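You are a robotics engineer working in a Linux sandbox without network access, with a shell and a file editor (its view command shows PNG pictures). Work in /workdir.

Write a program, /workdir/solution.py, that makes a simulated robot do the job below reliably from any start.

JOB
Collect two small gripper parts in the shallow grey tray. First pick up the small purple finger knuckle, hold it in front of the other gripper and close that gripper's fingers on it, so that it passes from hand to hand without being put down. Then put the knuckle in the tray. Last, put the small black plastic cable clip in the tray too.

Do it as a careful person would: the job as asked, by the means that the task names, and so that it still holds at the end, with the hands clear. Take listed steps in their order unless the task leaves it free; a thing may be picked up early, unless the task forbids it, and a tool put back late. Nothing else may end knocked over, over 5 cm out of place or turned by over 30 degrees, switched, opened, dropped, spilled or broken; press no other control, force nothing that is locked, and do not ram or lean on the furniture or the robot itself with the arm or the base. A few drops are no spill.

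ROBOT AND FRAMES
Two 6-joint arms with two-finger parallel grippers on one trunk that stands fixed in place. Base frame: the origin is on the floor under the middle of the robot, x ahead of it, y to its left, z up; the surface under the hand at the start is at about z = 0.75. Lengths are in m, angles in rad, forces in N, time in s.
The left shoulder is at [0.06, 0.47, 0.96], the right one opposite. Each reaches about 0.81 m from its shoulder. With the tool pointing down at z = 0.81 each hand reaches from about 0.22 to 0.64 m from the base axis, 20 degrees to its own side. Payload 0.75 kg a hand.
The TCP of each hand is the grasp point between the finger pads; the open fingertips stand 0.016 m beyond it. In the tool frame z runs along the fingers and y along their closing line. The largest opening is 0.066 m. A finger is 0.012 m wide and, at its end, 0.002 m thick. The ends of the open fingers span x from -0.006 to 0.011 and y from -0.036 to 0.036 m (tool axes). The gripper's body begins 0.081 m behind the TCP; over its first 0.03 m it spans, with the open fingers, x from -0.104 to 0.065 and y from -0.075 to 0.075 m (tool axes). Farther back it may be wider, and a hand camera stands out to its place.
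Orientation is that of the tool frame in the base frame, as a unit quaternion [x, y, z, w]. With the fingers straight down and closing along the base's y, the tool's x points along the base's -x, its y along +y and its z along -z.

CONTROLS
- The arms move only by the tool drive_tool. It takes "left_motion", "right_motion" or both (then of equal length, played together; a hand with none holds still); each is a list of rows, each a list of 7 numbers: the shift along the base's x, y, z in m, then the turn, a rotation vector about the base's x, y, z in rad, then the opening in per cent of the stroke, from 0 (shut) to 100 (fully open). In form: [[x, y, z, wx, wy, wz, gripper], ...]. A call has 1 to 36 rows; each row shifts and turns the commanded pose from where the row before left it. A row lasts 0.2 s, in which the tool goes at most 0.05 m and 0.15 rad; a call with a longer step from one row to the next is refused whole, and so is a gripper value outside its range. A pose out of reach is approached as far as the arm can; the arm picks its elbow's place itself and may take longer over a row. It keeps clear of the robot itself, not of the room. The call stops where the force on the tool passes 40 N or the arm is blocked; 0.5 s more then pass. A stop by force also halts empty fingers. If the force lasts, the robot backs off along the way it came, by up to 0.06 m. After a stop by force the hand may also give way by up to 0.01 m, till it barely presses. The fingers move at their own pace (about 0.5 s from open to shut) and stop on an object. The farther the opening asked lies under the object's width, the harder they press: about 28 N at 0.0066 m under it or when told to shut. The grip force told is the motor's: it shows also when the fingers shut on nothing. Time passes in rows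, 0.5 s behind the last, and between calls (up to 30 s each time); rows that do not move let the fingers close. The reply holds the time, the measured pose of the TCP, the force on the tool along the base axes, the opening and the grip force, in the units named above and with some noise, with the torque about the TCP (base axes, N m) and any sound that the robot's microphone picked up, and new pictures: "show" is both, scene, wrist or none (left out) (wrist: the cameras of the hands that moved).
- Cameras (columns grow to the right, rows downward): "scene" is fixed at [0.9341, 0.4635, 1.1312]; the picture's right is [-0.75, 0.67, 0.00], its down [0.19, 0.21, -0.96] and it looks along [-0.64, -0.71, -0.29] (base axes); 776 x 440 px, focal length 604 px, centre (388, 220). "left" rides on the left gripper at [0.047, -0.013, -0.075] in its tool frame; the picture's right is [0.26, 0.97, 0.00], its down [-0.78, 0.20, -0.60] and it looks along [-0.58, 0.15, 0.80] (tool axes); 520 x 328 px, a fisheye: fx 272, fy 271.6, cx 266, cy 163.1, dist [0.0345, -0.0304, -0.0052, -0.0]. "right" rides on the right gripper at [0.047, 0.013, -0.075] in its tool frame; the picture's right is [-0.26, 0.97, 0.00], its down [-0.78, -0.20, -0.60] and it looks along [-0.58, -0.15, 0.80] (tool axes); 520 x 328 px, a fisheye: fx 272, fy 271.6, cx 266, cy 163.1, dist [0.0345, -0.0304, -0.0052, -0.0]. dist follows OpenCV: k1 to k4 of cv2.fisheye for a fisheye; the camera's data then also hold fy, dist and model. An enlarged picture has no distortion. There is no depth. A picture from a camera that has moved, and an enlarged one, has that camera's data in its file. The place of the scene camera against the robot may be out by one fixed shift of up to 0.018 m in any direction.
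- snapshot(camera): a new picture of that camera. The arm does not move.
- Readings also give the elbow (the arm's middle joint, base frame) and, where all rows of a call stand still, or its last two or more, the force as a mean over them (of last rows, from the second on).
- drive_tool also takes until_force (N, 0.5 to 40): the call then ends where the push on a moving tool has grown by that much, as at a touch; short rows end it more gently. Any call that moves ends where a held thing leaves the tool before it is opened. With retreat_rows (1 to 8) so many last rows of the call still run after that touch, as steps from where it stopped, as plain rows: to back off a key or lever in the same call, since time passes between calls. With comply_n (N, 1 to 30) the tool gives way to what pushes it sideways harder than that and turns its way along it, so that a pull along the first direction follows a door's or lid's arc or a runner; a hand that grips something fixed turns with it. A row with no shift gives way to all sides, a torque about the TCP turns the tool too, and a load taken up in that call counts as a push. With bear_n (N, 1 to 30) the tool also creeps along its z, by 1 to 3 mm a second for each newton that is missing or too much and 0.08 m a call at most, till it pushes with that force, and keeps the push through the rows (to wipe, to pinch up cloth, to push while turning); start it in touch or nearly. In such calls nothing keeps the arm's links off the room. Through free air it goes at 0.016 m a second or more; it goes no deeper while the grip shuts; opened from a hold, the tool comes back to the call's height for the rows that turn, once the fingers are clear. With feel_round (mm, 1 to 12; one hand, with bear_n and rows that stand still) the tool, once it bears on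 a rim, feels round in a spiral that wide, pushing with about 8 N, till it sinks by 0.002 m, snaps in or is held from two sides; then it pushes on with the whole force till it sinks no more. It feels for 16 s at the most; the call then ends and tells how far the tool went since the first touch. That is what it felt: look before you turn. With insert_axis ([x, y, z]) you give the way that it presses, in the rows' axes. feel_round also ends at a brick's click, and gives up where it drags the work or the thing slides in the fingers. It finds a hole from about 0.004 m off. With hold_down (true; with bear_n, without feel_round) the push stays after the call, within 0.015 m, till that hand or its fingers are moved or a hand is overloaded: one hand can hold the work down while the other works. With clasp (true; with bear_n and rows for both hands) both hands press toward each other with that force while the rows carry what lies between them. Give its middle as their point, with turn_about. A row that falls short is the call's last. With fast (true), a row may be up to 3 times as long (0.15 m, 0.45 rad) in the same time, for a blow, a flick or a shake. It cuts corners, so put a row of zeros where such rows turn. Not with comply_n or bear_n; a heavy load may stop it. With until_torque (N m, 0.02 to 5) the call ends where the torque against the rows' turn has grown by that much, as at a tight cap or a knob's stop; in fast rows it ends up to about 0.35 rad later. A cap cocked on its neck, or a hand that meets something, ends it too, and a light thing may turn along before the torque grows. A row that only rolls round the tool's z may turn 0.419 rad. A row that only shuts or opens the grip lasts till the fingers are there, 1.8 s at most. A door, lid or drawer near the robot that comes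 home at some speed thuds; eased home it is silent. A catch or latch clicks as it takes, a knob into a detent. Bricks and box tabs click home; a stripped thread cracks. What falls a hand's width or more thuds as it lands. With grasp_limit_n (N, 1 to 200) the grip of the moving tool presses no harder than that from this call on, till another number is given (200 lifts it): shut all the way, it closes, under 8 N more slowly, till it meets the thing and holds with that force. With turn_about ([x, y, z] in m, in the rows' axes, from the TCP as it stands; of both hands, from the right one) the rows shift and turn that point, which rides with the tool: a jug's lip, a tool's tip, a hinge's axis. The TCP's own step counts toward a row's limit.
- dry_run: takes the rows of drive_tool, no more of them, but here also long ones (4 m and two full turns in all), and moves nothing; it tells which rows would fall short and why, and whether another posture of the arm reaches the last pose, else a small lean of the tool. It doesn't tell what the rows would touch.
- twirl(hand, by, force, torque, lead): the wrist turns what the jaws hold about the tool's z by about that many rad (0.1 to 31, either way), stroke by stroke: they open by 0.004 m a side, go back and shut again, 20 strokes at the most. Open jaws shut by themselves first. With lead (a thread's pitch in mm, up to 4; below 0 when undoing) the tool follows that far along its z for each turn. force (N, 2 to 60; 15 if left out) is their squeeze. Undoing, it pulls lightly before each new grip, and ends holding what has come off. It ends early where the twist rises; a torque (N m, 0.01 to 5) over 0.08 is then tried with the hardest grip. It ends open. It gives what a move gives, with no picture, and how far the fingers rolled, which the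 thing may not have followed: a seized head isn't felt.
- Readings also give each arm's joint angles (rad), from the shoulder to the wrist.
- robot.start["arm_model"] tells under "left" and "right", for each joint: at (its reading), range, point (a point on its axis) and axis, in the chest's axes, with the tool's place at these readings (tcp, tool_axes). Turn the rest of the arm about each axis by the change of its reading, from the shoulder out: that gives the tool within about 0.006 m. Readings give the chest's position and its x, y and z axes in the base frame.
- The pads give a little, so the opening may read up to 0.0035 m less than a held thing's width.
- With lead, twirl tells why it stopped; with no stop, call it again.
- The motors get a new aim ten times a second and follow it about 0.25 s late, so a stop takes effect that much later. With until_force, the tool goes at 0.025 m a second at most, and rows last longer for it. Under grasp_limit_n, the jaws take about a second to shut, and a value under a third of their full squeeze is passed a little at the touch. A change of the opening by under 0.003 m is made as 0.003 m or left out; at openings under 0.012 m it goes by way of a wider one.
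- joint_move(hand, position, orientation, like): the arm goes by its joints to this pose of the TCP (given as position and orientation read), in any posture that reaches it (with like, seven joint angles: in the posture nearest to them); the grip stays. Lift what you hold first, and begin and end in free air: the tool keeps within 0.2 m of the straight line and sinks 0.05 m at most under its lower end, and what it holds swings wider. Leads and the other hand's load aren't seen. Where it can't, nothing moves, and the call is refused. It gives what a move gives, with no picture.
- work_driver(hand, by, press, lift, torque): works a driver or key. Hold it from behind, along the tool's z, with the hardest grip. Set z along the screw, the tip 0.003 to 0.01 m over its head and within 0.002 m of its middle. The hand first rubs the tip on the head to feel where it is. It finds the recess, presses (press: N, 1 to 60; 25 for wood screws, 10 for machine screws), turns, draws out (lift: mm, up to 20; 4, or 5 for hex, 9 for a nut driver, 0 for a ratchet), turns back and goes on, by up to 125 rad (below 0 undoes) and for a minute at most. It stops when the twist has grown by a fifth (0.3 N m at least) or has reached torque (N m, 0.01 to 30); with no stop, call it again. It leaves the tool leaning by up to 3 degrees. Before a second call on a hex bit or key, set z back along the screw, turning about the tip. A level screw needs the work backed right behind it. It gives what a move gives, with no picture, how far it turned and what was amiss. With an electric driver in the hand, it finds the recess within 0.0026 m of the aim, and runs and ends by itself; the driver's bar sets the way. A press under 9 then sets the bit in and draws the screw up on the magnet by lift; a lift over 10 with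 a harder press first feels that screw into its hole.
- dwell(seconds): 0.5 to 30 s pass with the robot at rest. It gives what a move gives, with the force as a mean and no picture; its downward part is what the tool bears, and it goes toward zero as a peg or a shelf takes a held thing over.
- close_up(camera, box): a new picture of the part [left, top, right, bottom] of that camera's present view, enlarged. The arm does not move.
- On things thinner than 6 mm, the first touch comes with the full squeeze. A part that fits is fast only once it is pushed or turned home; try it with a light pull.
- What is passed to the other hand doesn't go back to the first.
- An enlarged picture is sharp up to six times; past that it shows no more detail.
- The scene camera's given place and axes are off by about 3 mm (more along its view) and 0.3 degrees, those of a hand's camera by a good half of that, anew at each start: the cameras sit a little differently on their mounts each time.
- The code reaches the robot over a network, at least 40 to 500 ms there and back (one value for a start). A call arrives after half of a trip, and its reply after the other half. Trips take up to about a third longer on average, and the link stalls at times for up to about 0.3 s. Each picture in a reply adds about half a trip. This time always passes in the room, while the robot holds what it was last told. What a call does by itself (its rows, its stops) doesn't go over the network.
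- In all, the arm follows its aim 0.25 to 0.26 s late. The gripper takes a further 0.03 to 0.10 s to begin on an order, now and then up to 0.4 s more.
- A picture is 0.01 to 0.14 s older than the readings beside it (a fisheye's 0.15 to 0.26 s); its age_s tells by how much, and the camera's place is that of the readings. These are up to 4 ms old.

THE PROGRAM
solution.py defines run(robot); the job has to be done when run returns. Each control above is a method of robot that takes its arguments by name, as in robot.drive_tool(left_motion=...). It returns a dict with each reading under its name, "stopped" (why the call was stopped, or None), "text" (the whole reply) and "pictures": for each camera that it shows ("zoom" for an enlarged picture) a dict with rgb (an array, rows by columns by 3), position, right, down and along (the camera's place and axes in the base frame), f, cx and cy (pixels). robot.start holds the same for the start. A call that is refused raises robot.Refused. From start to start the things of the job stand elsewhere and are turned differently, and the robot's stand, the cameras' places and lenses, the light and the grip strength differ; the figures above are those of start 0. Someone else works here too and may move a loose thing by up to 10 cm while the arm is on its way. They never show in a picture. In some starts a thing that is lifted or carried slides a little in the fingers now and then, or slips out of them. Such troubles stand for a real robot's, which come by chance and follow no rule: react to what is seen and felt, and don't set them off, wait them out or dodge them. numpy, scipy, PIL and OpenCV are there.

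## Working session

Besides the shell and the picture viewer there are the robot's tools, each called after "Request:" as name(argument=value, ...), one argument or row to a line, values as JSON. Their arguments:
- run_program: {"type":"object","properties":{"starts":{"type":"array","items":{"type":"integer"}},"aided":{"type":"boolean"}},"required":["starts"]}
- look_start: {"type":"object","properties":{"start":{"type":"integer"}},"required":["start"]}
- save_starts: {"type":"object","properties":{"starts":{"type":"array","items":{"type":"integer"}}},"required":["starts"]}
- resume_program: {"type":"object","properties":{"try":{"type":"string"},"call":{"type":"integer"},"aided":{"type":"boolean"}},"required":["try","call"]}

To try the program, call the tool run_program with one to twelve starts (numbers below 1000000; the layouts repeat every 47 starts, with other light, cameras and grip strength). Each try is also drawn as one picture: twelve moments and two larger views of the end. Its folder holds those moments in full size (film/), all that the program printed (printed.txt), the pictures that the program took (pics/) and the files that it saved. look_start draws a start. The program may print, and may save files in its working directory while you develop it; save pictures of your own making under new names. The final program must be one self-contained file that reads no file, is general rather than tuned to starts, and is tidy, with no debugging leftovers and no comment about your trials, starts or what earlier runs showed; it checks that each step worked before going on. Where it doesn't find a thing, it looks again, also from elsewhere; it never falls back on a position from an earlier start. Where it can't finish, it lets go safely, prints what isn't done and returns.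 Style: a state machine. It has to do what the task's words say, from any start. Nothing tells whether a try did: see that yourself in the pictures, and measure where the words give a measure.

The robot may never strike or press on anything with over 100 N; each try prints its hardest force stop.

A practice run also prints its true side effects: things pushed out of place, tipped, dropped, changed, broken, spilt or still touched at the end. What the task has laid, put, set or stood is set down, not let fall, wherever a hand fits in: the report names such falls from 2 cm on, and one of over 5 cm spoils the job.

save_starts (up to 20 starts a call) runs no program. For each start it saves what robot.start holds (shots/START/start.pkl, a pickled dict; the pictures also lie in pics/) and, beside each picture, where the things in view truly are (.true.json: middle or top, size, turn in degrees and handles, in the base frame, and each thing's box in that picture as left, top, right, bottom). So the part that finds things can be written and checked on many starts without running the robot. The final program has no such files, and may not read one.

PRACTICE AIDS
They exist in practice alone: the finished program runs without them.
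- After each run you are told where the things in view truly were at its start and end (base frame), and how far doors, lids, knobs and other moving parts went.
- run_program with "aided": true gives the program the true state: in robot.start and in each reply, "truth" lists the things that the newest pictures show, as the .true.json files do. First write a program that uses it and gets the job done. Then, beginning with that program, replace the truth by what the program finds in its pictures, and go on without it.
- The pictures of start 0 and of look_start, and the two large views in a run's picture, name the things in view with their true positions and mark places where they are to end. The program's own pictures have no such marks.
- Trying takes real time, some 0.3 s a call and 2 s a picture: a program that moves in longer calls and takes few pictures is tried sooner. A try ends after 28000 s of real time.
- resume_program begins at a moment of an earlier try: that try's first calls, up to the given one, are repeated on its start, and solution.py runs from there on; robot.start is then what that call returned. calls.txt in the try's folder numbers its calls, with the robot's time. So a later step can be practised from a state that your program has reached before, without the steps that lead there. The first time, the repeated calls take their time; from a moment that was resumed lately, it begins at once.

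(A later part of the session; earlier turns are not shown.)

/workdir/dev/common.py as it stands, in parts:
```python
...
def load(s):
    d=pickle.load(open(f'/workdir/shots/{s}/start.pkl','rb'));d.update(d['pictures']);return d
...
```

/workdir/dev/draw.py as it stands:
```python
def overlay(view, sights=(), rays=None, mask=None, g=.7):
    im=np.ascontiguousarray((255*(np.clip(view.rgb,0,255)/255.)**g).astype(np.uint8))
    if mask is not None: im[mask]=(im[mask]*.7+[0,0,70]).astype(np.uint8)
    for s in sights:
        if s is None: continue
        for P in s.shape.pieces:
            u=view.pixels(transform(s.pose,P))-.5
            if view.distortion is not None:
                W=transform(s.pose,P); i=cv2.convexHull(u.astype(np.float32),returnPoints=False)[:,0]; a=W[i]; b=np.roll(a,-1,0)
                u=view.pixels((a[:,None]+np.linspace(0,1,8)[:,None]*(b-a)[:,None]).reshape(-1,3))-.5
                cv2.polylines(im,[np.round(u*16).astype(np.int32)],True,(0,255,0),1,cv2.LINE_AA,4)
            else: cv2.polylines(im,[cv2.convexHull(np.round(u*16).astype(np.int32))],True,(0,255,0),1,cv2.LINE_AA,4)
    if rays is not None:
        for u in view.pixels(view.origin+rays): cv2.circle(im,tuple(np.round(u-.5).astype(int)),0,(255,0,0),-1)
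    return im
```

```bash
cd /workdir/dev/src; cat 2_vision.py
```

```text
# --------------------------------------------------------------------------------------- pictures

WOOD = np.array([195, 150, 80], np.float32)  # Pictures are balanced to give the bench this colour.


class Lens:
    """A pinhole or fisheye camera at one place."""

    def __init__(self, picture, pose=None):
        left, _, right = np.linalg.svd(np.c_[picture["right"], picture["down"], picture["along"]])
        self.pose = make_pose(picture["position"], left @ right) if pose is None else pose
        self.origin = place_of(self.pose)
        self.focal = np.array([picture["f"], picture.get("fy", picture["f"])])
        self.centre = np.array([picture["cx"], picture["cy"]])
        self.distortion = picture["dist"] if picture.get("model") == "fisheye" else None
        self.size = np.array(picture["rgb"].shape[1::-1])

    def stretch(self, angle):
        return 1 + sum(k * angle ** (2 * n + 2) for n, k in enumerate(self.distortion))

    def pixels(self, points):
        local = transform(inverse(self.pose), points)
        across = np.maximum(length(local[:, :2]), 1e-9)
        angle = np.minimum(np.arctan2(across, local[:, 2]), 80 * DEG)
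        radius = np.tan(angle) if self.distortion is None else angle * self.stretch(angle)
        return self.centre + self.focal * local[:, :2] * (radius / across)[:, None]

    def rays(self, pixels):
        flat = (np.atleast_2d(pixels) - self.centre) / self.focal
        radius = np.maximum(length(flat), 1e-9)
        angle = np.arctan(radius)
        if self.distortion is not None:
            for _ in range(8):
                angle = radius / self.stretch(angle)
        return np.c_[flat * (np.sin(angle) / radius)[:, None], np.cos(angle)] @ axes_of(self.pose).T

    def at_height(self, pixel, z):
        ray = self.rays(pixel)[0]
        return self.origin + ray * (z - self.origin[2]) / min(ray[2], -1e-3)

    def shows(self, pixels, margin=0):
        return np.all((pixels >= margin) & (pixels < self.size - margin), axis=-1)

    def pixel_size(self, point):
        return length(point - self.origin) / self.focal[0]

    def silhouette(self, pieces, pose):
        mask = np.zeros(self.size[::-1], np.uint8)
        for piece in pieces:
            corners = transform(pose, piece)
            corners = np.vstack([corners, (corners + np.roll(corners, len(corners) // 2, 0)) / 2])
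            cv2.fillConvexPoly(mask, cv2.convexHull(self.pixels(corners).astype(np.int32)), 1)
        return mask > 0


class View(Lens):
    """A picture with balanced colours; `hidden` marks where the hand's own fingers are."""

    def __init__(self, picture, gain):
        super().__init__(picture)
        blur = 0.6 if self.focal[0] < 750 else 1.1
        self.rgb = cv2.GaussianBlur(picture["rgb"].astype(np.float32), (0, 0), blur) * gain
        self.red, self.green, self.blue = cv2.split(self.rgb)
        self.hidden = np.zeros(self.red.shape, bool)

    def sample(self, image, pixels):
        """The image's values at the pixels, and zero outside it."""
        column, row = np.clip(pixels, 0, self.size - 1).astype(int).T
        return image[row, column] * self.shows(pixels)

    def purple(self):
        return (self.red + self.blue) / 2 - self.green > 0.06 * (self.green + 20)

    def black(self):
        """Dark and without colour, unlike a shadow on wood."""
        light = np.percentile(self.green, 80)
        dark = (3 * self.red - 2 * self.blue < 0.74 * light) & (self.green < 0.36 * light)
        tinted = cv2.blur(np.minimum(self.red, self.blue) - self.green, (3, 3)) > 4
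        return dark & ~grow(tinted, 3)

    @cached_property
    def brownness(self):
        """About 0.1 inside the tray, 0.3 on its outer walls and 0.7 on wood, in light or shade."""
        return ((self.red - self.blue) / (self.red + self.blue + 1)
                + 2 * (self.red - self.green) / (self.red + self.green + 1))

    def grey(self, limit=0.25):
        return (self.brownness > -0.2) & (self.brownness < limit) & (self.green > 35)

    def wood(self):
        return (self.brownness > 0.55) & (self.red > 60)


def colour_gain(picture):
    """The gains that give the bench its standard colour in this camera's pictures."""
    view = View(picture, 1)
    pixels = view.pixels(grid(np.linspace(0.3, 0.7, 40), np.linspace(-0.4, 0.4, 60), TABLE_Z))
    column, row = pixels[view.shows(pixels)].astype(int).T
    colours = view.rgb[row, column] if len(row) > 100 else view.rgb.reshape(-1, 3)
    warmth = colours[:, 0] - colours[:, 2]
    return WOOD / np.median(colours[warmth >= 0.6 * np.percentile(warmth, 90)], axis=0)


def grow(mask, radius):
    size = 2 * int(np.ceil(radius)) + 1
    return cv2.dilate(mask.astype(np.uint8), cv2.getStructuringElement(cv2.MORPH_ELLIPSE, (size, size))) > 0


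def blobs(mask, smallest):
    """The outlines of the connected parts of a mask that have at least the given area."""
    for contour in cv2.findContours(mask.astype(np.uint8), cv2.RETR_EXTERNAL, cv2.CHAIN_APPROX_NONE)[0]:
        if cv2.contourArea(contour) >= smallest:
            yield contour[:, 0]


def filled(contour, view):
    return cv2.fillPoly(np.zeros(view.red.shape, np.uint8), [contour], 1) > 0


def edge_rays(view, contour, background=None, channels=None, count=240):
    """Rays through the edges along a contour, where it borders on the given background."""
    points = gaussian_filter1d(contour.astype(float), 1.5, axis=0, mode="wrap")
    along = np.roll(points, -2, 0) - np.roll(points, 2, 0)
    outward = np.c_[-along[:, 1], along[:, 0]] / np.maximum(length(along), 1e-6)[:, None]
    keep = view.shows(points, 3) & ~view.sample(view.hidden, points + 3 * outward)
    if background is not None:
        keep &= view.sample(background, points + 4 * outward)
    chosen = np.flatnonzero(keep)[:: 1 + keep.sum() // count]
    points, outward = points[chosen], outward[chosen]

    steps = np.linspace(-1, 1, 17) * (2.5 if view.focal[0] < 750 else 5)
    column, row = np.moveaxis(points[:, None] + steps[:, None] * outward[:, None], -1, 0)
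    profiles = np.array([map_coordinates(channel, [row, column], order=1, mode="nearest")
                         for channel in channels or (view.red, view.green, view.blue)])
    change = np.sum(np.diff(profiles) ** 2, axis=0)
    change = np.maximum(change - 0.4 * change.max(axis=1, keepdims=True), 1e-9)
    offset = change @ (steps[1:] + steps[:-1]) / 2 / change.sum(axis=1)
    return view.rays(points + offset[:, None] * outward + 0.5)


# ------------------------------------------------------------------------------- matching outlines

LYING = np.array([0.05, 0.05, 0.02, 0.06, 0.06, 1.0])  # How far a guess may be off: shift and turn.
HELD = np.array([0.02, 0.02, 0.02, 0.15, 0.15, 0.15])
STANDING = np.array([0.05, 0.05, 0.008, 0.05, 0.05, 1.0])
FINGERS = np.array([3 * MM, 3 * MM, 3 * MM, 1e-4, 1e-4, 1e-4])


def outline_gaps(shape, pose, origin, rays):
    """By how much each ray misses the shape's outline (m), and how that changes with the pose."""
    forward = transform(pose, shape.middle)[0] - origin
    distance = length(forward)
    forward /= distance
    sideways = np.cross(forward, np.eye(3)[np.argmin(abs(forward))])
    sideways /= length(sideways)
    frame = np.array([sideways, np.cross(forward, sideways), forward])

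    def flatten(local):
        return distance * local[:, :2] / np.maximum(local[:, 2:], 0.05 * length(local)[:, None])

    seen = flatten(rays @ frame.T)
    gaps, normals, touches = np.full(len(rays), np.inf), np.zeros((len(rays), 2)), np.ones((len(rays), 3))
    for piece in shape.pieces:
        local = (transform(pose, piece) - origin) @ frame.T
        flat = flatten(local)
        first = cv2.convexHull((flat / MM).astype(np.float32), returnPoints=False)[:, 0]
        edges = np.roll(flat[first], -1, 0) - flat[first]
        sizes = np.maximum(length(edges), 1e-12)
        outward = np.c_[edges[:, 1], -edges[:, 0]] / sizes[:, None]
        beyond = seen @ outward.T - np.sum(outward * flat[first], axis=1)
        beyond[:, sizes < 1e-7] = -np.inf
        nearer = beyond.max(axis=1) < gaps
        edge = beyond.argmax(axis=1)[nearer]
        share = np.sum((seen[nearer] - flat[first[edge]]) * edges[edge], axis=1) / sizes[edge] ** 2
        share = np.clip(share, 0, 1)[:, None]
        gaps[nearer], normals[nearer] = beyond.max(axis=1)[nearer], outward[edge]
        touches[nearer] = (1 - share) * local[first[edge]] + share * local[np.roll(first, -1)[edge]]

    depth = np.maximum(touches[:, 2:], 0.01)
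    push = distance * np.c_[normals, -np.sum(normals * touches[:, :2] / depth, axis=1)] / depth @ frame
    return gaps, -np.c_[push, np.cross(touches @ frame + origin - place_of(pose), push)]


def fit_outline(view, rays, guess, slack, rounds=24):
    """Shift and turn the guess till its outline follows the rays, heedless of stray ones."""
    shape, pose = guess.shape, guess.pose
    noise = max(0.7 * view.pixel_size(guess.middle), 0.12 * MM)
    scales = np.geomspace(max(shape.size[0] / 8, noise), noise, rounds - rounds // 6)
    damping = 1 / np.repeat([shape.size[0] / 3, 0.3], 3) ** 2
    for scale in np.r_[scales, [noise] * (rounds // 6)]:
        gaps, slopes = outline_gaps(shape, pose, view.origin, rays)
        weighted = slopes.T * (1 + (gaps / scale) ** 2) ** -1.5 / (3 * scale) ** 2
        drift = np.r_[place_of(pose) - place_of(guess.pose), turn_between(guess.pose, pose)]
        step = -np.linalg.solve(weighted @ slopes + np.diag(slack ** -2 + damping),
                                weighted @ gaps + drift / slack ** 2)
        pose = make_pose(place_of(pose) + step[:3], Rotation.from_rotvec(step[3:]).as_matrix() @ axes_of(pose))
    gaps, _ = outline_gaps(shape, pose, view.origin, rays)
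    return Sighting(shape, pose, float(np.mean(1 / (1 + (gaps / (2.5 * noise)) ** 2))))


def overlap(view, mask, sighting):
    """How much of the mask and the sighting's silhouette coincide, from 0 to 1."""
    model = view.silhouette(sighting.shape.pieces, sighting.pose) & ~view.hidden
    return np.sum(model & mask) / max(np.sum(model | mask), 1)


def on_bench(point):
    return 0.19 < point[0] < 0.78 and abs(point[1]) < 0.55


# ---------------------------------------------------------------------------------- finding things


@dataclass
class Part:
    name: str
    shapes: list  # The ways that it can lie.
    colour: object  # The method of View that marks its pixels.
    contrast: float = 0.0  # The tray's floor is at least so many times brighter than the part.

    def contours(self, view, point):
        """Outlines of this part's colour, and of about the size that it would have at the point."""
        size = self.shapes[0].size / view.pixel_size(point)
        mask = binary_fill_holes(self.colour(view) | view.hidden) & ~view.hidden
        return [contour for contour in blobs(mask, 0.3 * size[1] * size[2])
                if np.ptp(contour, axis=0).max() < 2 * size[0] and view.shows(contour, 1).all()]

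    def candidates(self, view, surface_z=TABLE_Z, contrast=0.0):
        """Places on a level surface that show this part's colour and size, the likeliest first."""
        found = []
        for contour in blobs(self.colour(view) & ~view.hidden, 4):
            point = view.at_height(contour.mean(axis=0), surface_z + 6 * MM)
            if not on_bench(point):
                continue
            size = self.shapes[0].size / view.pixel_size(point)
            oddness = abs(np.log((cv2.contourArea(contour) + len(contour) / 2) / (0.6 * size[0] * size[1])))
            if oddness < 1.5 and np.ptp(contour, axis=0).max() < 2 * size[0]:
                blob = filled(contour, view)
                fringe, around = (view.green[grow(blob, 2 + width) & ~grow(blob, 2)] for width in (1, size[1] / 2))
                bare = np.mean(around > 70)
                if bare > 0.5 and np.percentile(fringe, 40) >= contrast * np.median(view.green[blob]):
                    found.append((oddness + 4 * (1 - bare), point))
        return [point for _, point in sorted(found, key=lambda entry: entry[0])]

    def spot_in(self, view, tray):
        """Where the part lies from the tray, or None. A sharp edge tells it from shade in a corner."""
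        points = self.candidates(view, tray.pose[2, 3] + TRAY_FLOOR, self.contrast)
        spots = transform(inverse(tray.pose), joined(points))
        return next((spot for spot in spots if np.all(abs(spot[:2]) < TRAY_INSIDE)), None)

    def recognise(self, view, point):
        """The part lying near the point in an enlarged picture, in whichever way, or None."""
        best = None
        for contour in self.contours(view, point)[:4]:
            rays = edge_rays(view, contour)
            if len(rays) < 30:
                continue
            middle = view.at_height(contour.mean(axis=0), point[2])
            for shape in self.shapes:
                guesses = shift(*(middle - shape.middle)) @ turn("z", degrees(0, 315, 45))
                rough = [fit_outline(view, rays[::3], Sighting(shape, pose), LYING, 10) for pose in guesses]
                for start in sorted(rough, key=lambda fit: -fit.match)[:4]:
                    level = start.on_table().pose @ shift(z=start.pose[2, 3] - TABLE_Z)
                    fit = fit_outline(view, rays, Sighting(shape, level), LYING)
                    fit.match *= overlap(view, filled(contour, view), fit)
                    if abs(fit.pose[2, 3] - TABLE_Z) < 0.04 and (best is None or fit.match > best.match + 0.02):
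                        best = fit
                if best and best.match > 0.8:
                    return best
        return best if best and best.match > 0.55 else None

    def follow(self, view, expected, slack):
        """The part lying about as expected in an enlarged picture, or None."""
        contours = self.contours(view, expected.middle)
        if not contours:
            return None
        pixel = view.pixels(expected.middle)[0]
        contour = min(contours, key=lambda contour: length(contour.mean(axis=0) - pixel) / len(contour))
        rays = edge_rays(view, contour)
        if len(rays) < 30:
            return None
        centred = view.origin + view.rays(contour.mean(axis=0))[0] * length(expected.middle - view.origin)
        fits = [fit_outline(view, rays, replace(expected, pose=shift(*offset) @ expected.pose), slack)
                for offset in (np.zeros(3), centred - expected.middle)]
        best = max(fits, key=lambda fit: fit.match)
        return best if best.match > 0.45 and overlap(view, filled(contour, view), best) > 0.5 else None


KNUCKLE = Part("knuckle", knuckle_shapes(), View.purple)
CLIP = Part("cable clip", clip_shapes(), View.black, 2.1)


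def tray_guess(view):
    """The place and turn on the bench where a grey rectangle on wood matches best."""
    cell = 6 * MM
    xs, ys = np.arange(0.15, 0.9, cell), np.arange(-0.6, 0.6, cell)
    pixels = view.pixels(grid(xs, ys, TABLE_Z + TRAY_RIM))
    evidence = view.sample(view.grey().astype(np.float32) - view.wood(), pixels).reshape(len(xs), -1)
    offsets = np.stack(np.meshgrid(*[np.arange(-20, 21) * cell] * 2, indexing="ij"), -1)
    yaws, scores = degrees(0, 170, 10), []
    for yaw in yaws:
        outside = np.max(abs(offsets @ turn("z", yaw)[:2, :2]) - TRAY.size[:2] / 2, axis=-1)
        inner, rim = outside < 0, (outside > 8 * MM) & (outside < 28 * MM)
        pattern = inner / inner.sum() - rim / rim.sum()
        scores.append(cv2.filter2D(evidence, -1, pattern, borderType=cv2.BORDER_CONSTANT))
    scores = np.array(scores) * (xs < 0.75)[:, None]
    yaw, row, column = np.unravel_index(scores.argmax(), scores.shape)
    return Sighting(TRAY, shift(xs[row], ys[column], TABLE_Z) @ turn("z", yaws[yaw]))


def rim_evidence(view, grey, tray):
    """The share of the rim that the picture confirms, less twice the share that it contradicts."""
    angles = degrees(0, 357, 3)
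    around = np.c_[np.cos(angles), np.sin(angles), np.zeros(len(angles))]
    around = around[np.min(abs(around[:, :2]), axis=1) < 0.64]
    rim = around / np.max(abs(around), axis=1, keepdims=True) * TRAY.size / 2 + TRAY.middle
    pixels = view.pixels(transform(tray.pose, rim))
    inward = view.pixels(transform(tray.pose, rim * [0.97, 0.97, 1])) - pixels
    inward *= 3.5 / np.maximum(length(inward), 1e-9)[:, None]
    inside, outside = pixels + inward, pixels - inward
    free = view.sample(~view.hidden, inside) & view.sample(~view.hidden, outside)
    confirmed = view.sample(grey, inside) & ~view.sample(grey, outside)
    contradicted = view.sample(view.wood() & (view.red > 120), inside) | view.sample(grey, outside)
    return np.mean(free & confirmed) - 2 * np.mean(free & contradicted)


def fit_tray(view, guess):
    """The tray's rim, fitted to the edge of the grey patch at the guess; None without such a patch."""
    patch = view.silhouette(TRAY.pieces, guess.pose) & view.grey() & ~view.hidden
    if patch.sum() < 300:
        return None
    level = np.median(view.brownness[patch])
    grey = view.grey(level + 0.1) & ~view.hidden
    near = grey & grow(patch, 0.03 / view.pixel_size(guess.middle))
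    beyond = ~grey & (view.red > 60) & ~grow(view.purple(), 6)
    rays = joined(edge_rays(view, contour, beyond, [np.clip(view.brownness, level, level + 0.25)])
                  for contour in blobs(near, 60) if np.any(patch & filled(contour, view)))
    if len(rays) < 60:
        return None
    fit = fit_outline(view, rays, guess, STANDING)
    return replace(fit, match=rim_evidence(view, grey, fit))


def recognise_tray(view, expected=None):
    """The tray in a whole picture, or None. Where it is expected, less of it needs to show."""
    fits = []
    for guess in filter(None, (expected, tray_guess(view))):
        fit = fit_tray(view, guess)
        if not fit or not on_bench(fit.middle) or abs(fit.pose[2, 3] - TABLE_Z) > 0.035:
            continue
        unmoved = expected is not None and length(fit.middle - expected.middle) < 0.035
        if expected is not None and fit.pose[:3, 0] @ expected.pose[:3, 0] < 0:
            fit.pose = fit.pose @ turn("z", np.pi)
        if fit.match > (0.24 if unmoved else 0.6):
            fits.append(fit)
    return max(fits, key=lambda fit: fit.match, default=None)


def find_fingers(view, expected, gap):
    """The true pose of the fingertips in an enlarged picture from their hand, or None."""
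    shape = Shape(finger_pieces(gap))
    view.hidden[:] = False
    dark = view.red < 0.45 * np.percentile(view.red, 85)
    bright = view.red > 0.55 * np.percentile(view.red, 85)
    rays = joined(edge_rays(view, contour, bright, count=5000) for contour in blobs(dark, 500))
    tips = transform(expected, [(0, gap / 2, 0), (0, -gap / 2, 0)]) - view.origin
    near = [rays[rays @ tip / length(tip) > np.cos(0.13)][::3] for tip in tips]
    if min(map(len, near)) < 35:
        return None
    fit = fit_outline(view, np.vstack(near), Sighting(shape, expected), FINGERS)
    return fit if fit.match > 0.7 else None
```

View /workdir/runs/018_start31415/film/04_11s.png

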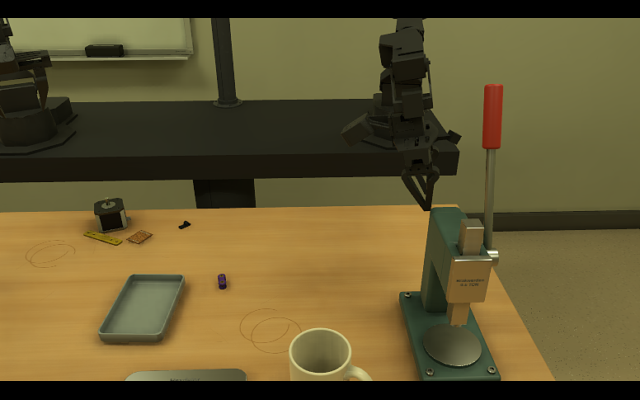

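View /workdir/runs/018_start31415/pics/013_left.png

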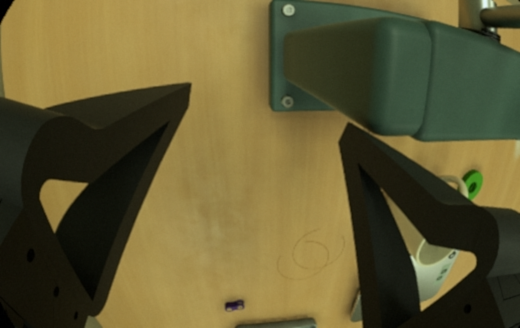

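```bash
cd /workdir; ls shots | wc -l; ls shots | head -100 | tr '\n' ' '; echo; ls shots/0 shots/0/pics; python - <<'E'
import json,glob
d=json.load(open(glob.glob('shots/0/pics/*scene*.true.json')[0]))
print(json.dumps(d)[:3000])
E
```

```text
60
0 1 10 11 12 13 14 15 16 17 18 19 2 20 21 22 23 24 25 26 27 28 29 3 30 31 32 33 34 35 36 37 38 39 4 40 41 42 43 44 45 46 47 48 49 5 50 51 52 53 54 55 56 57 58 59 6 7 8 9 
shots/0:
pics
start.pkl

shots/0/pics:
000_left.json
000_left.png
000_left.true.json
000_right.json
000_right.png
000_right.true.json
000_scene.json
000_scene.png
000_scene.true.json
{"time_s": 0.0, "things": [{"name": "small purple finger knuckle", "centre": [0.421, 0.026, 0.756], "size": [0.032, 0.014, 0.012], "yaw": -121.0, "tilt": 0, "foot_top_z": [0.75, 0.762], "box": [453, 346, 469, 367]}, {"name": "parts tray", "centre": [0.603, -0.077, 0.76], "size": [0.15, 0.1, 0.02], "yaw": 2.0, "tilt": 0, "foot_top_z": [0.75, 0.77], "box": [216, 332, 364, 420]}, {"name": "black cable clip", "centre": [0.44, -0.09, 0.755], "size": [0.026, 0.012, 0.009], "yaw": 136.0, "tilt": 0, "foot_top_z": [0.75, 0.759], "box": [378, 325, 398, 335]}, {"name": "large stepper motor shaft", "centre": [0.296, -0.233, 0.809], "moves": "turns", "axis": [0.0, 0.0, 1.0], "pivot": [0.296, -0.233, 0.801], "now": 0.0, "shut_open": [0.0, 360.0], "box": [393, 239, 398, 249]}, {"name": "large stepper motor", "centre": [0.295, -0.229, 0.775], "size": [0.066, 0.057, 0.051], "yaw": 110.0, "tilt": 0, "foot_top_z": [0.75, 0.801], "box": [375, 243, 416, 285]}, {"name": "brown prototype board", "centre": [0.35, -0.161, 0.752], "size": [0.034, 0.04, 0.004], "yaw": 59.0, "tilt": 0, "foot_top_z": [0.75, 0.754], "box": [386, 291, 416, 303]}, {"name": "yellow motor strap", "centre": [0.348, -0.237, 0.752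], "size": [0.094, 0.018, 0.004], "yaw": 63.0, "tilt": 0, "foot_top_z": [0.75, 0.754], "box": [359, 271, 382, 296]}, {"name": "boom signal wire", "centre": [0.535, -0.433, 0.98], "corners": [[0.514, -0.456, 0.995], [0.526, -0.492, 0.979], [0.584, -0.394, 0.964], [0.584, -0.394, 0.964]], "top_z": 0.995, "box": [180, 129, 210, 162]}, {"name": "boom servo wire", "centre": [0.547, -0.438, 0.966], "corners": [[0.527, -0.494, 0.976], [0.527, -0.494, 0.976], [0.586, -0.395, 0.962], [0.586, -0.395, 0.962]], "top_z": 0.987, "box": [176, 133, 202, 168]}, {"name": "camera head", "centre": [0.643, -0.364, 1.034], "moves": "turns", "axis": [-0.77, 0.63, 0.0], "pivot": [0.631, -0.39, 1.06], "now": 0.0, "shut_open": [0.0, 40.0], "box": [118, 72, 165, 156]}, {"name": "lens focus ring", "centre": [0.672, -0.327, 1.041], "handles": [[0.672, -0.327, 1.041]], "moves": "turns", "axis": [0.62, 0.75, -0.24], "pivot": [0.663, -0.338, 1.045], "now": 0.0, "shut_open": [0.0, 120.0], "box": [119, 109, 136, 125]}, {"name": "boom video cable", "centre": [0.581, -0.444, 0.98], "corners": [[0.532, -0.495, 0.971], [0.532, -0.495, 0.971], [0.594, -0.39, 1.036], [0.594, -0.39, 1.036]], "top_z": 1.036, "box": [149, 113, 185, 161]}, {"name": "boom turntable", "centre": [0.557, -0.449, 0.852], "moves": "turns", "axis": [0.0, 0.0, 1.0], "pivot": [0.558, -0.458, 0.801], "now": -0.0, "shut_open": [0.0, 20.0], "box": [150, 168, 225, 261]}, {"name": "boom forearm", "centre": [0.517, -0.508, 1.056], "moves": "turns", "axis": [-0.77, 0.63, 0.0], "pivot": [0.498, -0.537, 1.056], "now": 0.0, "shut_open": [0.0, 25.0], "box": [146, 47, 210, 163]}, {"name": "boom upper link", "centre": [0.512, -0.539, 0.987], "moves": "turns", "axis": [-0.77, 0.63, 0.0], "pivot": [0.581, -0.435, 0.876], "now": -0.0, "shut_open": [0.0, 20.0
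```

```bash
cd /workdir; python - <<'E'
import json,glob,pickle,collections,numpy as np
T=collections.defaultdict(list)
for s in range(60):
    st=pickle.load(open(f'shots/{s}/start.pkl','rb'))
    seen={}
    for f in glob.glob(f'shots/{s}/pics/*.true.json'):
        for t in json.load(open(f))['things']: seen[t['name']]=t
    for n,t in seen.items(): T[n].append((s,t))
    p=[t for n,t in seen.items() if 'press' in n]
    print(s,np.round(st['left_position'],2),np.round(st['right_position'],2),[(t['name'],t['centre']) for t in p][:2])
for n,l in T.items():
    c=np.array([t['centre'] for s,t in l])
    print(n,len(l),c.min(0),c.max(0),l[0][1].get('size'),l[0][1].get('foot_top_z'))
E
```

```text
0 [0.34 0.1  1.03] [ 0.38 -0.18  1.  ] []
1 [0.33 0.12 0.99] [ 0.31 -0.17  1.06] [('press ram', [0.69, 0.34, 0.903])]
2 [0.42 0.22 0.99] [ 0.34 -0.11  1.03] [('press ram', [0.69, 0.39, 0.903])]
3 [0.41 0.26 0.99] [ 0.38 -0.17  0.98] [('press lever', [0.666, 0.48, 1.031]), ('press ram', [0.74, 0.44, 0.903])]
4 [0.29 0.05 1.07] [ 0.32 -0.33  1.01] []
5 [0.32 0.14 1.05] [ 0.34 -0.11  1.03] [('press lever', [0.616, 0.43, 1.031])]
6 [0.4  0.13 0.96] [ 0.37 -0.19  0.99] [('press lever', [0.616, 0.43, 1.031])]
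7 [0.35 0.07 1.03] [ 0.35 -0.23  1.06] []
8 [0.34 0.1  0.99] [ 0.4  -0.27  0.99] []
9 [0.35 0.23 1.02] [ 0.29 -0.05  1.06] [('press lever', [0.616, 0.48, 1.031]), ('press ram', [0.69, 0.44, 0.903])]
10 [0.35 0.22 1.07] [ 0.33 -0.12  0.98] [('press lever', [0.616, 0.48, 1.031]), ('press ram', [0.69, 0.44, 0.903])]
11 [0.33 0.13 1.01] [ 0.41 -0.28  1.01] []
12 [0.35 0.06 1.03] [ 0.38 -0.34  1.08] []
13 [0.29 0.04 1.06] [ 0.34 -0.24  1.05] []
14 [0.26 0.12 1.07] [ 0.37 -0.19  1.01] []
15 [0.29 0.05 1.06] [ 0.31 -0.17  1.07] []
16 [0.33 0.12 1.03] [ 0.37 -0.2   0.98] [('press lever', [0.616, 0.43, 1.031])]
17 [0.33 0.13 1.06] [ 0.33 -0.14  1.01] []
18 [0.26 0.12 1.08] [ 0.3  -0.18  1.07] []
19 [0.33 0.13 1.02] [ 0.32 -0.15  1.03] []
20 [0.28 0.06 1.08] [ 0.39 -0.22  1.01] []
21 [0.28 0.07 1.07] [ 0.37 -0.2   0.99] []
22 [0.35 0.04 0.99] [ 0.35 -0.23  1.07] []
23 [0.33 0.12 1.05] [ 0.31 -0.17  1.08] [('press lever', [0.616, 0.43, 1.031])]
24 [0.28 0.07 1.08] [ 0.34 -0.24  1.07] []
25 [0.35 0.05 1.03] [ 0.41 -0.33  1.  ] []
26 [0.33 0.14 1.02] [ 0.33 -0.12  1.01] []
27 [0.34 0.1  1.05] [ 0.31 -0.18  1.09] []
28 [0.29 0.04 1.06] [ 0.41 -0.33  1.06] []
29 [0.38 0.18 0.99] [ 0.33 -0.12  1.  ] [('press lever', [0.616, 0.48, 1.031])]
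30 [0.34 0.11 1.04] [ 0.3  -0.19  1.09] []
31 [0.33 0.12 1.04] [ 0.41 -0.25  1.  ] []
32 [0.35 0.03 0.95] [ 0.44 -0.3   1.01] []
33 [0.35 0.05 0.98] [ 0.36 -0.22  1.03] []
34 [0.37 0.19 1.02] [ 0.34 -0.08  0.99] [('press ram', [0.69, 0.44, 0.903])]
35 [0.35 0.07 1.01] [ 0.37 -0.2   0.99] []
36 [0.27 0.11 1.08] [ 0.32 -0.16  1.05] []
37 [0.36 0.67 0.98] [ 0.43 -0.22  0.98] [('press lever', [0.666, 0.38, 1.031])]
38 [0.29 0.04 1.06] [ 0.36 -0.22  1.03] []
39 [0.35 0.07 0.99] [ 0.35 -0.23  1.04] []
40 [0.33 0.11 1.01] [ 0.33 -0.14  0.99] [('press lever', [0.616, 0.38, 1.031]), ('press ram', [0.69, 0.34, 0.903])]
41 [0.33 0.13 0.99] [ 0.34 -0.11  1.02] []
42 [0.28 0.07 1.06] [ 0.36 -0.22  1.07] []
43 [0.28 0.08 1.07] [ 0.32 -0.15  1.01] []
44 [0.32 0.15 1.04] [ 0.31 -0.17  1.05] []
45 [0.28 0.08 1.06] [ 0.37 -0.19  1.  ] []
46 [0.39 0.27 0.98] [ 0.34 -0.11  0.98] [('press lever', [0.616, 0.48, 1.031]), ('press ram', [0.69, 0.44, 0.903])]
47 [0.33 0.13 1.03] [ 0.37 -0.18  0.99] []
48 [0.34 0.11 0.98] [ 0.32 -0.15  1.05] [('press ram', [0.69, 0.34, 0.903])]
49 [0.32 0.15 1.06] [ 0.34 -0.1   1.03] []
50 [0.36 0.21 1.06] [ 0.28 -0.07  1.06] [('press lever', [0.666, 0.48, 1.031])]
51 [0.29 0.05 1.08] [ 0.34 -0.32  1.04] []
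52 [0.33 0.14 1.05] [ 0.32 -0.14  1.  ] []
53 [0.27 0.1  1.08] [ 0.31 -0.17  1.08] []
54 [0.29 0.05 1.05] [ 0.36 -0.21  1.06] []
55 [0.35 0.08 1.02] [ 0.4  -0.31  0.99] []
56 [0.39 0.27 1.02] [ 0.35 -0.07  1.01] [('press lever', [0.616, 0.48, 1.031]), ('press ram', [0.69, 0.44, 0.903])]
57 [0.36 0.21 0.99] [ 0.28 -0.07  1.06] [('press lever', [0.616, 0.48, 1.031]), ('press ram', [0.69, 0.44, 0.903])]
58 [0.35 0.08 1.01] [ 0.35 -0.23  1.08] []
59 [0.35 0.03 0.98] [ 0.33 -0.33  1.01] []
small purple finger knuckle 60 [ 0.263 -0.121  0.756] [0.555 0.214 0.756] [0.032, 0.014, 0.012] [0.75, 0.762]
parts tray 60 [ 0.505 -0.286  0.76 ] [0.654 0.091 0.76 ] [0.15, 0.1, 0.02] [0.75, 0.77]
black cable clip 60 [ 0.248 -0.195  0.755] [0.489 0.044 0.755] [0.026, 0.012, 0.009] [0.75, 0.759]
large stepper motor shaft 60 [ 0.296 -0.283  0.809] [ 0.346 -0.183  0.809] None None
large stepper motor 60 [ 0.295 -0.279  0.775] [ 0.345 -0.179  0.775] [0.066, 0.057, 0.051] [0.75, 0.801]
brown prototype board 59 [ 0.35  -0.212  0.752] [ 0.4   -0.111  0.752] [0.034, 0.04, 0.004] [0.75, 0.754]
yellow motor strap 60 [ 0.348 -0.288  0.752] [ 0.398 -0.187  0.752] [0.094, 0.018, 0.004] [0.75, 0.754]
boom signal wire 55 [ 0.535 -0.483  0.98 ] [ 0.585 -0.383  0.98 ] None None
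boom servo wire 56 [ 0.547 -0.488  0.966] [ 0.597 -0.388  0.966] None None
camera head 59 [ 0.643 -0.414  1.034] [ 0.693 -0.314  1.034] None None
lens focus ring 54 [ 0.672 -0.377  1.041] [ 0.722 -0.277  1.041] None None
boom video cable 55 [ 0.581 -0.494  0.98 ] [ 0.631 -0.394  0.98 ] None None
boom turntable 51 [ 0.557 -0.499  0.852] [ 0.607 -0.399  0.852] None None
boom forearm 53 [ 0.517 -0.558  1.056] [ 0.567 -0.458  1.056] None None
boom upper link 44 [ 0.512 -0.589  0.987] [ 0.562 -0.489  0.987] None None
press ram 11 [0.69  0.34  0.903] [0.74  0.44  0.903] None None
mug 2 [0.77  0.21  0.797] [0.77  0.26  0.797] [0.116, 0.078, 0.095] [0.75, 0.845]
press lever 14 [0.616 0.38  1.031] [0.666 0.48  1.031] None None
camera head lead 45 [ 0.626 -0.462  1.01 ] [ 0.677 -0.362  1.01 ] None None
short grey cable 2 [ 0.555 -0.511  0.812] [ 0.605 -0.461  0.812] None None
orange motor wire 1 [ 0.579 -0.532  0.805] [ 0.579 -0.532  0.805] None None
```

```bash
cd /workdir; python - <<'E'
import json,glob,re,numpy as np
rows={}
for d in glob.glob('runs/*_start*'):
    try:
        l=json.load(open(d+'/pics/000_left.json'))['position'];r=json.load(open(d+'/pics/000_right.json'))['position'];s=json.load(open(d+'/pics/000_scene.json'))['position']
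    except Exception as e: continue
    rows[int(d.split('start')[1])]=(l,r,s)
print(len(rows))
L=np.array([v[0] for v in rows.values()]);R=np.array([v[1] for v in rows.values()])
print(L.min(0),L.max(0),R.min(0),R.max(0))
for k,v in sorted(rows.items()):
    if v[0][1]>0.27 or v[1][1]<-0.33: print(k,k%47,v)
E
ls runs | wc -l; ls runs | grep -E 'start(37|84|131|178)$'
```

```text
99
[0.2229 0.0156 1.0311] [0.4026 0.7092 1.1564] [ 0.2169 -0.3519  1.0511] [ 0.3994 -0.0179  1.1577]
12 12 ([0.3034, 0.0437, 1.1025], [0.3305, -0.3307, 1.1526], [1.0368, 0.2709, 1.1068])
37 37 ([0.3158, 0.6608, 1.0548], [0.3826, -0.2102, 1.0572], [1.2873, 0.1469, 1.0782])
61 14 ([0.2885, 0.7, 1.1398], [0.2852, -0.1105, 1.0648], [1.3069, 0.5648, 1.1648])
145 4 ([0.3009, 0.055, 1.0536], [0.3137, -0.3494, 1.0915], [1.2725, -0.8241, 1.2282])
150 9 ([0.3436, 0.2948, 1.1564], [0.3026, -0.0486, 1.0953], [1.0495, -0.031, 1.194])
153 12 ([0.3059, 0.0156, 1.0612], [0.3574, -0.3463, 1.1461], [1.1101, -0.0372, 1.1879])
154 13 ([0.3007, 0.0561, 1.1168], [0.3304, -0.3519, 1.1311], [1.0502, 0.2685, 1.1041])
31415 19 ([0.2802, 0.7092, 1.1447], [0.2748, -0.1347, 1.1003], [1.2593, 0.2363, 1.3081])
86420 34 ([0.377, 0.3059, 1.1356], [0.288, -0.103, 1.083], [-0.2491, 0.5193, 1.1908])
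123456 34 ([0.3766, 0.2821, 1.0591], [0.303, -0.0435, 1.0684], [1.0747, 0.1609, 1.1039])
333333 9 ([0.4026, 0.3861, 1.0694], [0.3061, -0.0179, 1.0718], [1.4426, 0.3764, 1.1769])
102
012_start37
015_start178
```

View /workdir/shots/37/pics/000_scene.png

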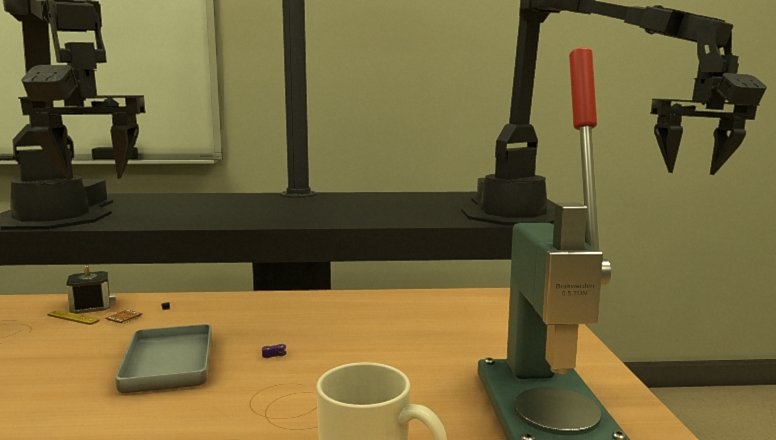

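```bash
cd /workdir/dev; cp -r src src_v4; cat tail.py build.py ed.py summ.py
```

```text
# ================================================================== development logging
import pickle, time as _time, traceback
@@DRAW@@
_LOG=open('log.txt','w'); _IMS=[]; _REC=[]; _JOB=[None]
np.set_printoptions(precision=1,suppress=True,linewidth=200)
def _log(*a):
    t=_JOB[0].arms['left'].readings['time_s'] if _JOB[0] else 0
    print('%5.1f'%t,*a,file=_LOG,flush=True)
def _show(view,s,label,mask=None):
    im=overlay(view,[s],mask=mask); k=260/im.shape[0]; im=cv2.resize(im,None,fx=k,fy=k,interpolation=cv2.INTER_AREA)
    if im.shape[1]>260 and view.focal[0]>1000: o=(im.shape[1]-260)//2; im=im[:,o:o+260]
    im=np.ascontiguousarray(im); cv2.putText(im,'%d %s %s'%(len(_IMS),label,'%.2f'%s.match if s else 'NONE'),(3,13),0,.42,(0,255,255),1); _IMS.append(im)
def _desc(s):
    if not s: return 'NONE'
    return 'm%.2f %s tilt %.0f yaw %.0f sh%.0f'%(s.match,s.middle*1000,np.degrees(np.arccos(np.clip(s.pose[2,2],-1,1))),np.degrees(np.arctan2(s.pose[1,0],s.pose[0,0])),s.shape.size[1]*1000)
def _wrap_vis(owner,name,vi):
    f=getattr(owner,name) if owner else globals()[name]
    def g(*a,**k):
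        t0=_time.process_time(); s=f(*a,**k); view=a[vi]
        _log('  see',len(_IMS),name,a[0].name if owner else '',_desc(s),'(%.1fs)'%(_time.process_time()-t0)); _show(view,s,name[:9])
        _REC.append((name,a[0].name if owner else None,view.src,view.gain,np.packbits(view.hidden),[(x.pose,[round(v,4) for v in x.shape.size]) if isinstance(x,Sighting) else x for x in a[vi+1:]],s and s.pose))
        return s
    if owner: setattr(owner,name,g)
    else: globals()[name]=g
_vi=View.__init__
def _vinit(self,picture,gain): _vi(self,picture,gain); self.src=picture; self.gain=gain
View.__init__=_vinit
_wrap_vis(Part,'recognise',1); _wrap_vis(Part,'follow',1); _wrap_vis(None,'recognise_tray',0); _wrap_vis(None,'find_fingers',0)
def _wrap_arm(name):
    f=getattr(Arm,name)
    def g(self,goal,*a,**k):
        n=self.calls=0
        try: f(self,goal,*a,**k)
        finally:
            if name=='grip': _log(' ',self.side,'grip %.0f -> %.1f'%(goal*1000,self.width*1000))
            else: _log(' ',self.side,name,place_of(goal)*1000,'tilt %.0f'%np.degrees(np.arccos(-goal[2,2])),'err',(place_of(self.pose)-place_of(goal))*1000,'%.1fdeg'%np.degrees(length(turn_between(goal,self.pose))),'n',self.calls,'F',np.array(self.readings[self.side+'_ft_force']))
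    setattr(Arm,name,g)
for _n in('move','travel','grip'): _wrap_arm(_n)
_play=Arm.play
def _p(self,steps):
    self.calls=getattr(self,'calls',0)+1
    try: _play(self,steps)
    except Setback:
        _log('  STOP',self.readings['stopped'],'|',self.readings['text'][:300].replace('\n',' ')); raise
    finally:
        for l in self.readings['text'].split('\n'):
            if 'sound' in l or 'heard' in l: _log('  SOUND',l)
Arm.play=_p
_JD=[]; _follow=Arm.follow
def _f(self,path,pace):
    try: _follow(self,path,pace)
    finally: _JD.append((self.side,path,pace,self.joints_at(self.pose),place_of(self.pose),self.readings[self.side+'_ft_force'],self.readings['stopped']))
Arm.follow=_f
def _wrap_state(name):
    f=getattr(Job,name)
    def g(self,*a,**k):
        _log('STATE' if not a else ' DO',name,*[getattr(x,'side',getattr(x,'name','')) for x in a])
        try: r=f(self,*a,**k)
        except Exception as e: _log('!!',name,e); raise
        if name in('check_hold','take') and a[0].held: _log('   held',a[0].held.middle*1000,'x',a[0].held.pose[:3,0]*100,r)
        if name=='lies_in_tray': _log('   ',r,{k:v*1000 for k,v in self.stored.items()})
        if name=='survey': _log('   tips',[place_of(a.tips)*1000 for a in self.arms.values()])
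        return r
    setattr(Job,name,g)
for _n in [s.value for s in State if s is not State.DONE]+['check_hold','take','lies_in_tray','put_back']: _wrap_state(_n)
_FAULTS=set()
def _drop(arm,tag):
    if tag in _FAULTS and arm.held:
        _FAULTS.discard(tag); _log('  FAULT',tag,place_of(arm.pose)*1000); print('practice drop',tag)
        arm.readings.update(arm.robot.drive_tool(**{arm.side+'_motion':[[0.]*6+[45.]]*3+[[0.]*6+[0.]]*5}))
_ch=Job.check_hold
def _ch2(self,arm,part):
    r=_ch(self,arm,part)
    if self.state is State.HAND_OVER and arm.pose[2,3]<0.83: _drop(arm,'A')
    if self.state is State.PLACE_KNUCKLE: _drop(arm,'D')
    if self.state is State.PLACE_CLIP: _drop(arm,'E')
    return r
Job.check_hold=_ch2
_tk=Job.take
def _tk2(self,arm,*a):
    if self.state is State.HAND_OVER: _drop(self.giver,'B')
    if self.state is State.HAND_OVER and 'J' in _FAULTS and self.failures<4: raise Setback('practice: not seen')
    return _tk(self,arm,*a)
Job.take=_tk2
_pl=Job.place
def _pl2(self,arm,part):
    if part is KNUCKLE: _drop(arm,'C')
    return _pl(self,arm,part)
Job.place=_pl2
_sd=Job.set_down
def _sd2(self,arm,pose):
    if self.state is State.PLACE_CLIP: _drop(arm,'F')
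    if self.state is State.PLACE_KNUCKLE: _drop(arm,'G')
    return _sd(self,arm,pose)
Job.set_down=_sd2
_pk=Job.pick; _TUMBLE={}
def _pk2(self,arm,part,*a):
    _pk(self,arm,part,*a)
    if _TUMBLE.get(part.name,0)>0:
        _TUMBLE[part.name]-=1; ang=_RNG.choice([-1,1])*_RNG.uniform(50,80)*DEG; ax=_RNG.choice(['x','x','y'])
        goals=[shift(z=0.02+h)@arm.pose@turn(ax,s*ang*k) for k in (1,.8,.6,.4) for s in (1,-1) for h in (0,0.02)]
        goal=next((g for g in goals if arm.strain(g)<3),goals[-1])
        arm.travel(goal); _FAULTS.add('T'); _drop(arm,'T'); arm.grip(0.)
Job.pick=_pk2
_ft=Job.follow_tray
def _ft2(self,arm,e):
    if 'H' in _FAULTS and self.state is State.PLACE_CLIP: raise Setback('practice: tray hidden')
    if 'I' in _FAULTS and self.state is State.PLACE_KNUCKLE: raise Setback('practice: tray hidden')
    return _ft(self,arm,e)
Job.follow_tray=_ft2
def run(robot):
    global _RNG
    if 'truth' in robot.start:
        k=int(abs(robot.start['left_position'][0])*1e4); _RNG=np.random.default_rng(k)
        _FAULTS.update(['JH','I'][k%2]); print('practice faults',_FAULTS)
    job=_JOB[0]=Job(robot)
    try: job.run()
    except Exception: traceback.print_exc(); print(traceback.format_exc()[-600:])
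    finally:
        rows=[[]]
        for im in _IMS:
            if sum(i.shape[1] for i in rows[-1])+im.shape[1]>1820: rows.append([])
            rows[-1].append(im)
        rows=[np.hstack(r+[np.zeros((260,1820-sum(i.shape[1] for i in r),3),np.uint8)]) for r in rows if r]
        for i in range(0,len(rows),5): cv2.imwrite('sheet%d.jpg'%(i//5),np.vstack(rows[i:i+5])[...,::-1])
        pickle.dump(_REC,open('rec.pkl','wb')); pickle.dump(_JD,open('joints.pkl','wb'))
import glob,sys
core=''.join(open(f).read() for f in sorted(glob.glob('/workdir/dev/src/*.py')))
if 'final' not in sys.argv: core+=open('/workdir/dev/tail.py').read().replace('@@DRAW@@',open('/workdir/dev/draw.py').read())
compile(core,'solution.py','exec'); open('/workdir/solution.py','w').write(core); print(core.count('\n'),'lines')
def edit(p,*pairs):
    s=open(p).read()
    for a,b in pairs:
        if isinstance(a,tuple):
            i=s.index(a[0]); j=s.index(a[1],i); s=s[:i]+b+s[j:]
        else:
            assert s.count(a)==1,(p,a,s.count(a)); s=s.replace(a,b)
    open(p,'w').write(s)
import sys,glob,re
for f in sorted(glob.glob(f'/workdir/runs/{sys.argv[1]}*/log.txt')):
    L=open(f).read().split('\n'); out=[]; last=''
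    for i,l in enumerate(L):
        if ' see ' in l: last=l
        if 'STATE' in l: state=l.split()[-1]
        if '  held' in l:
            m=re.search(r'held (\[.*?\]) x (\[.*?\]) (\S+)',l); r=m.group(3)
            if r=='None': out.append(f'\n   {state}: '+m.group(1))
            else: out.append(' > %s %s %s'%(m.group(1),'%.1f'%(float(r)*1000),re.search(r'm[01]\.\d+|NONE',last).group(0)))
        if re.search(r'  (True|False) \{',l) and state!='check': out.append(' |'+re.sub(r"array|[{}()']|knuckle:|cable clip:",'',l[10:]))
        if 'SOUND' in l or 'STOP' in l or ('!!' in l and 'STATE' in L[i+1]): out.append('\n   ### '+l[:160])
    none=sum(1 for l in L if 'NONE' in l)
    print(f.split('/')[3],L[-2][:5],'s, NONE',none,re.sub(r'(?<=[\[\d.]) +',' ',''.join(out[:int(sys.argv[2]) if len(sys.argv)>2 else 30])))
```

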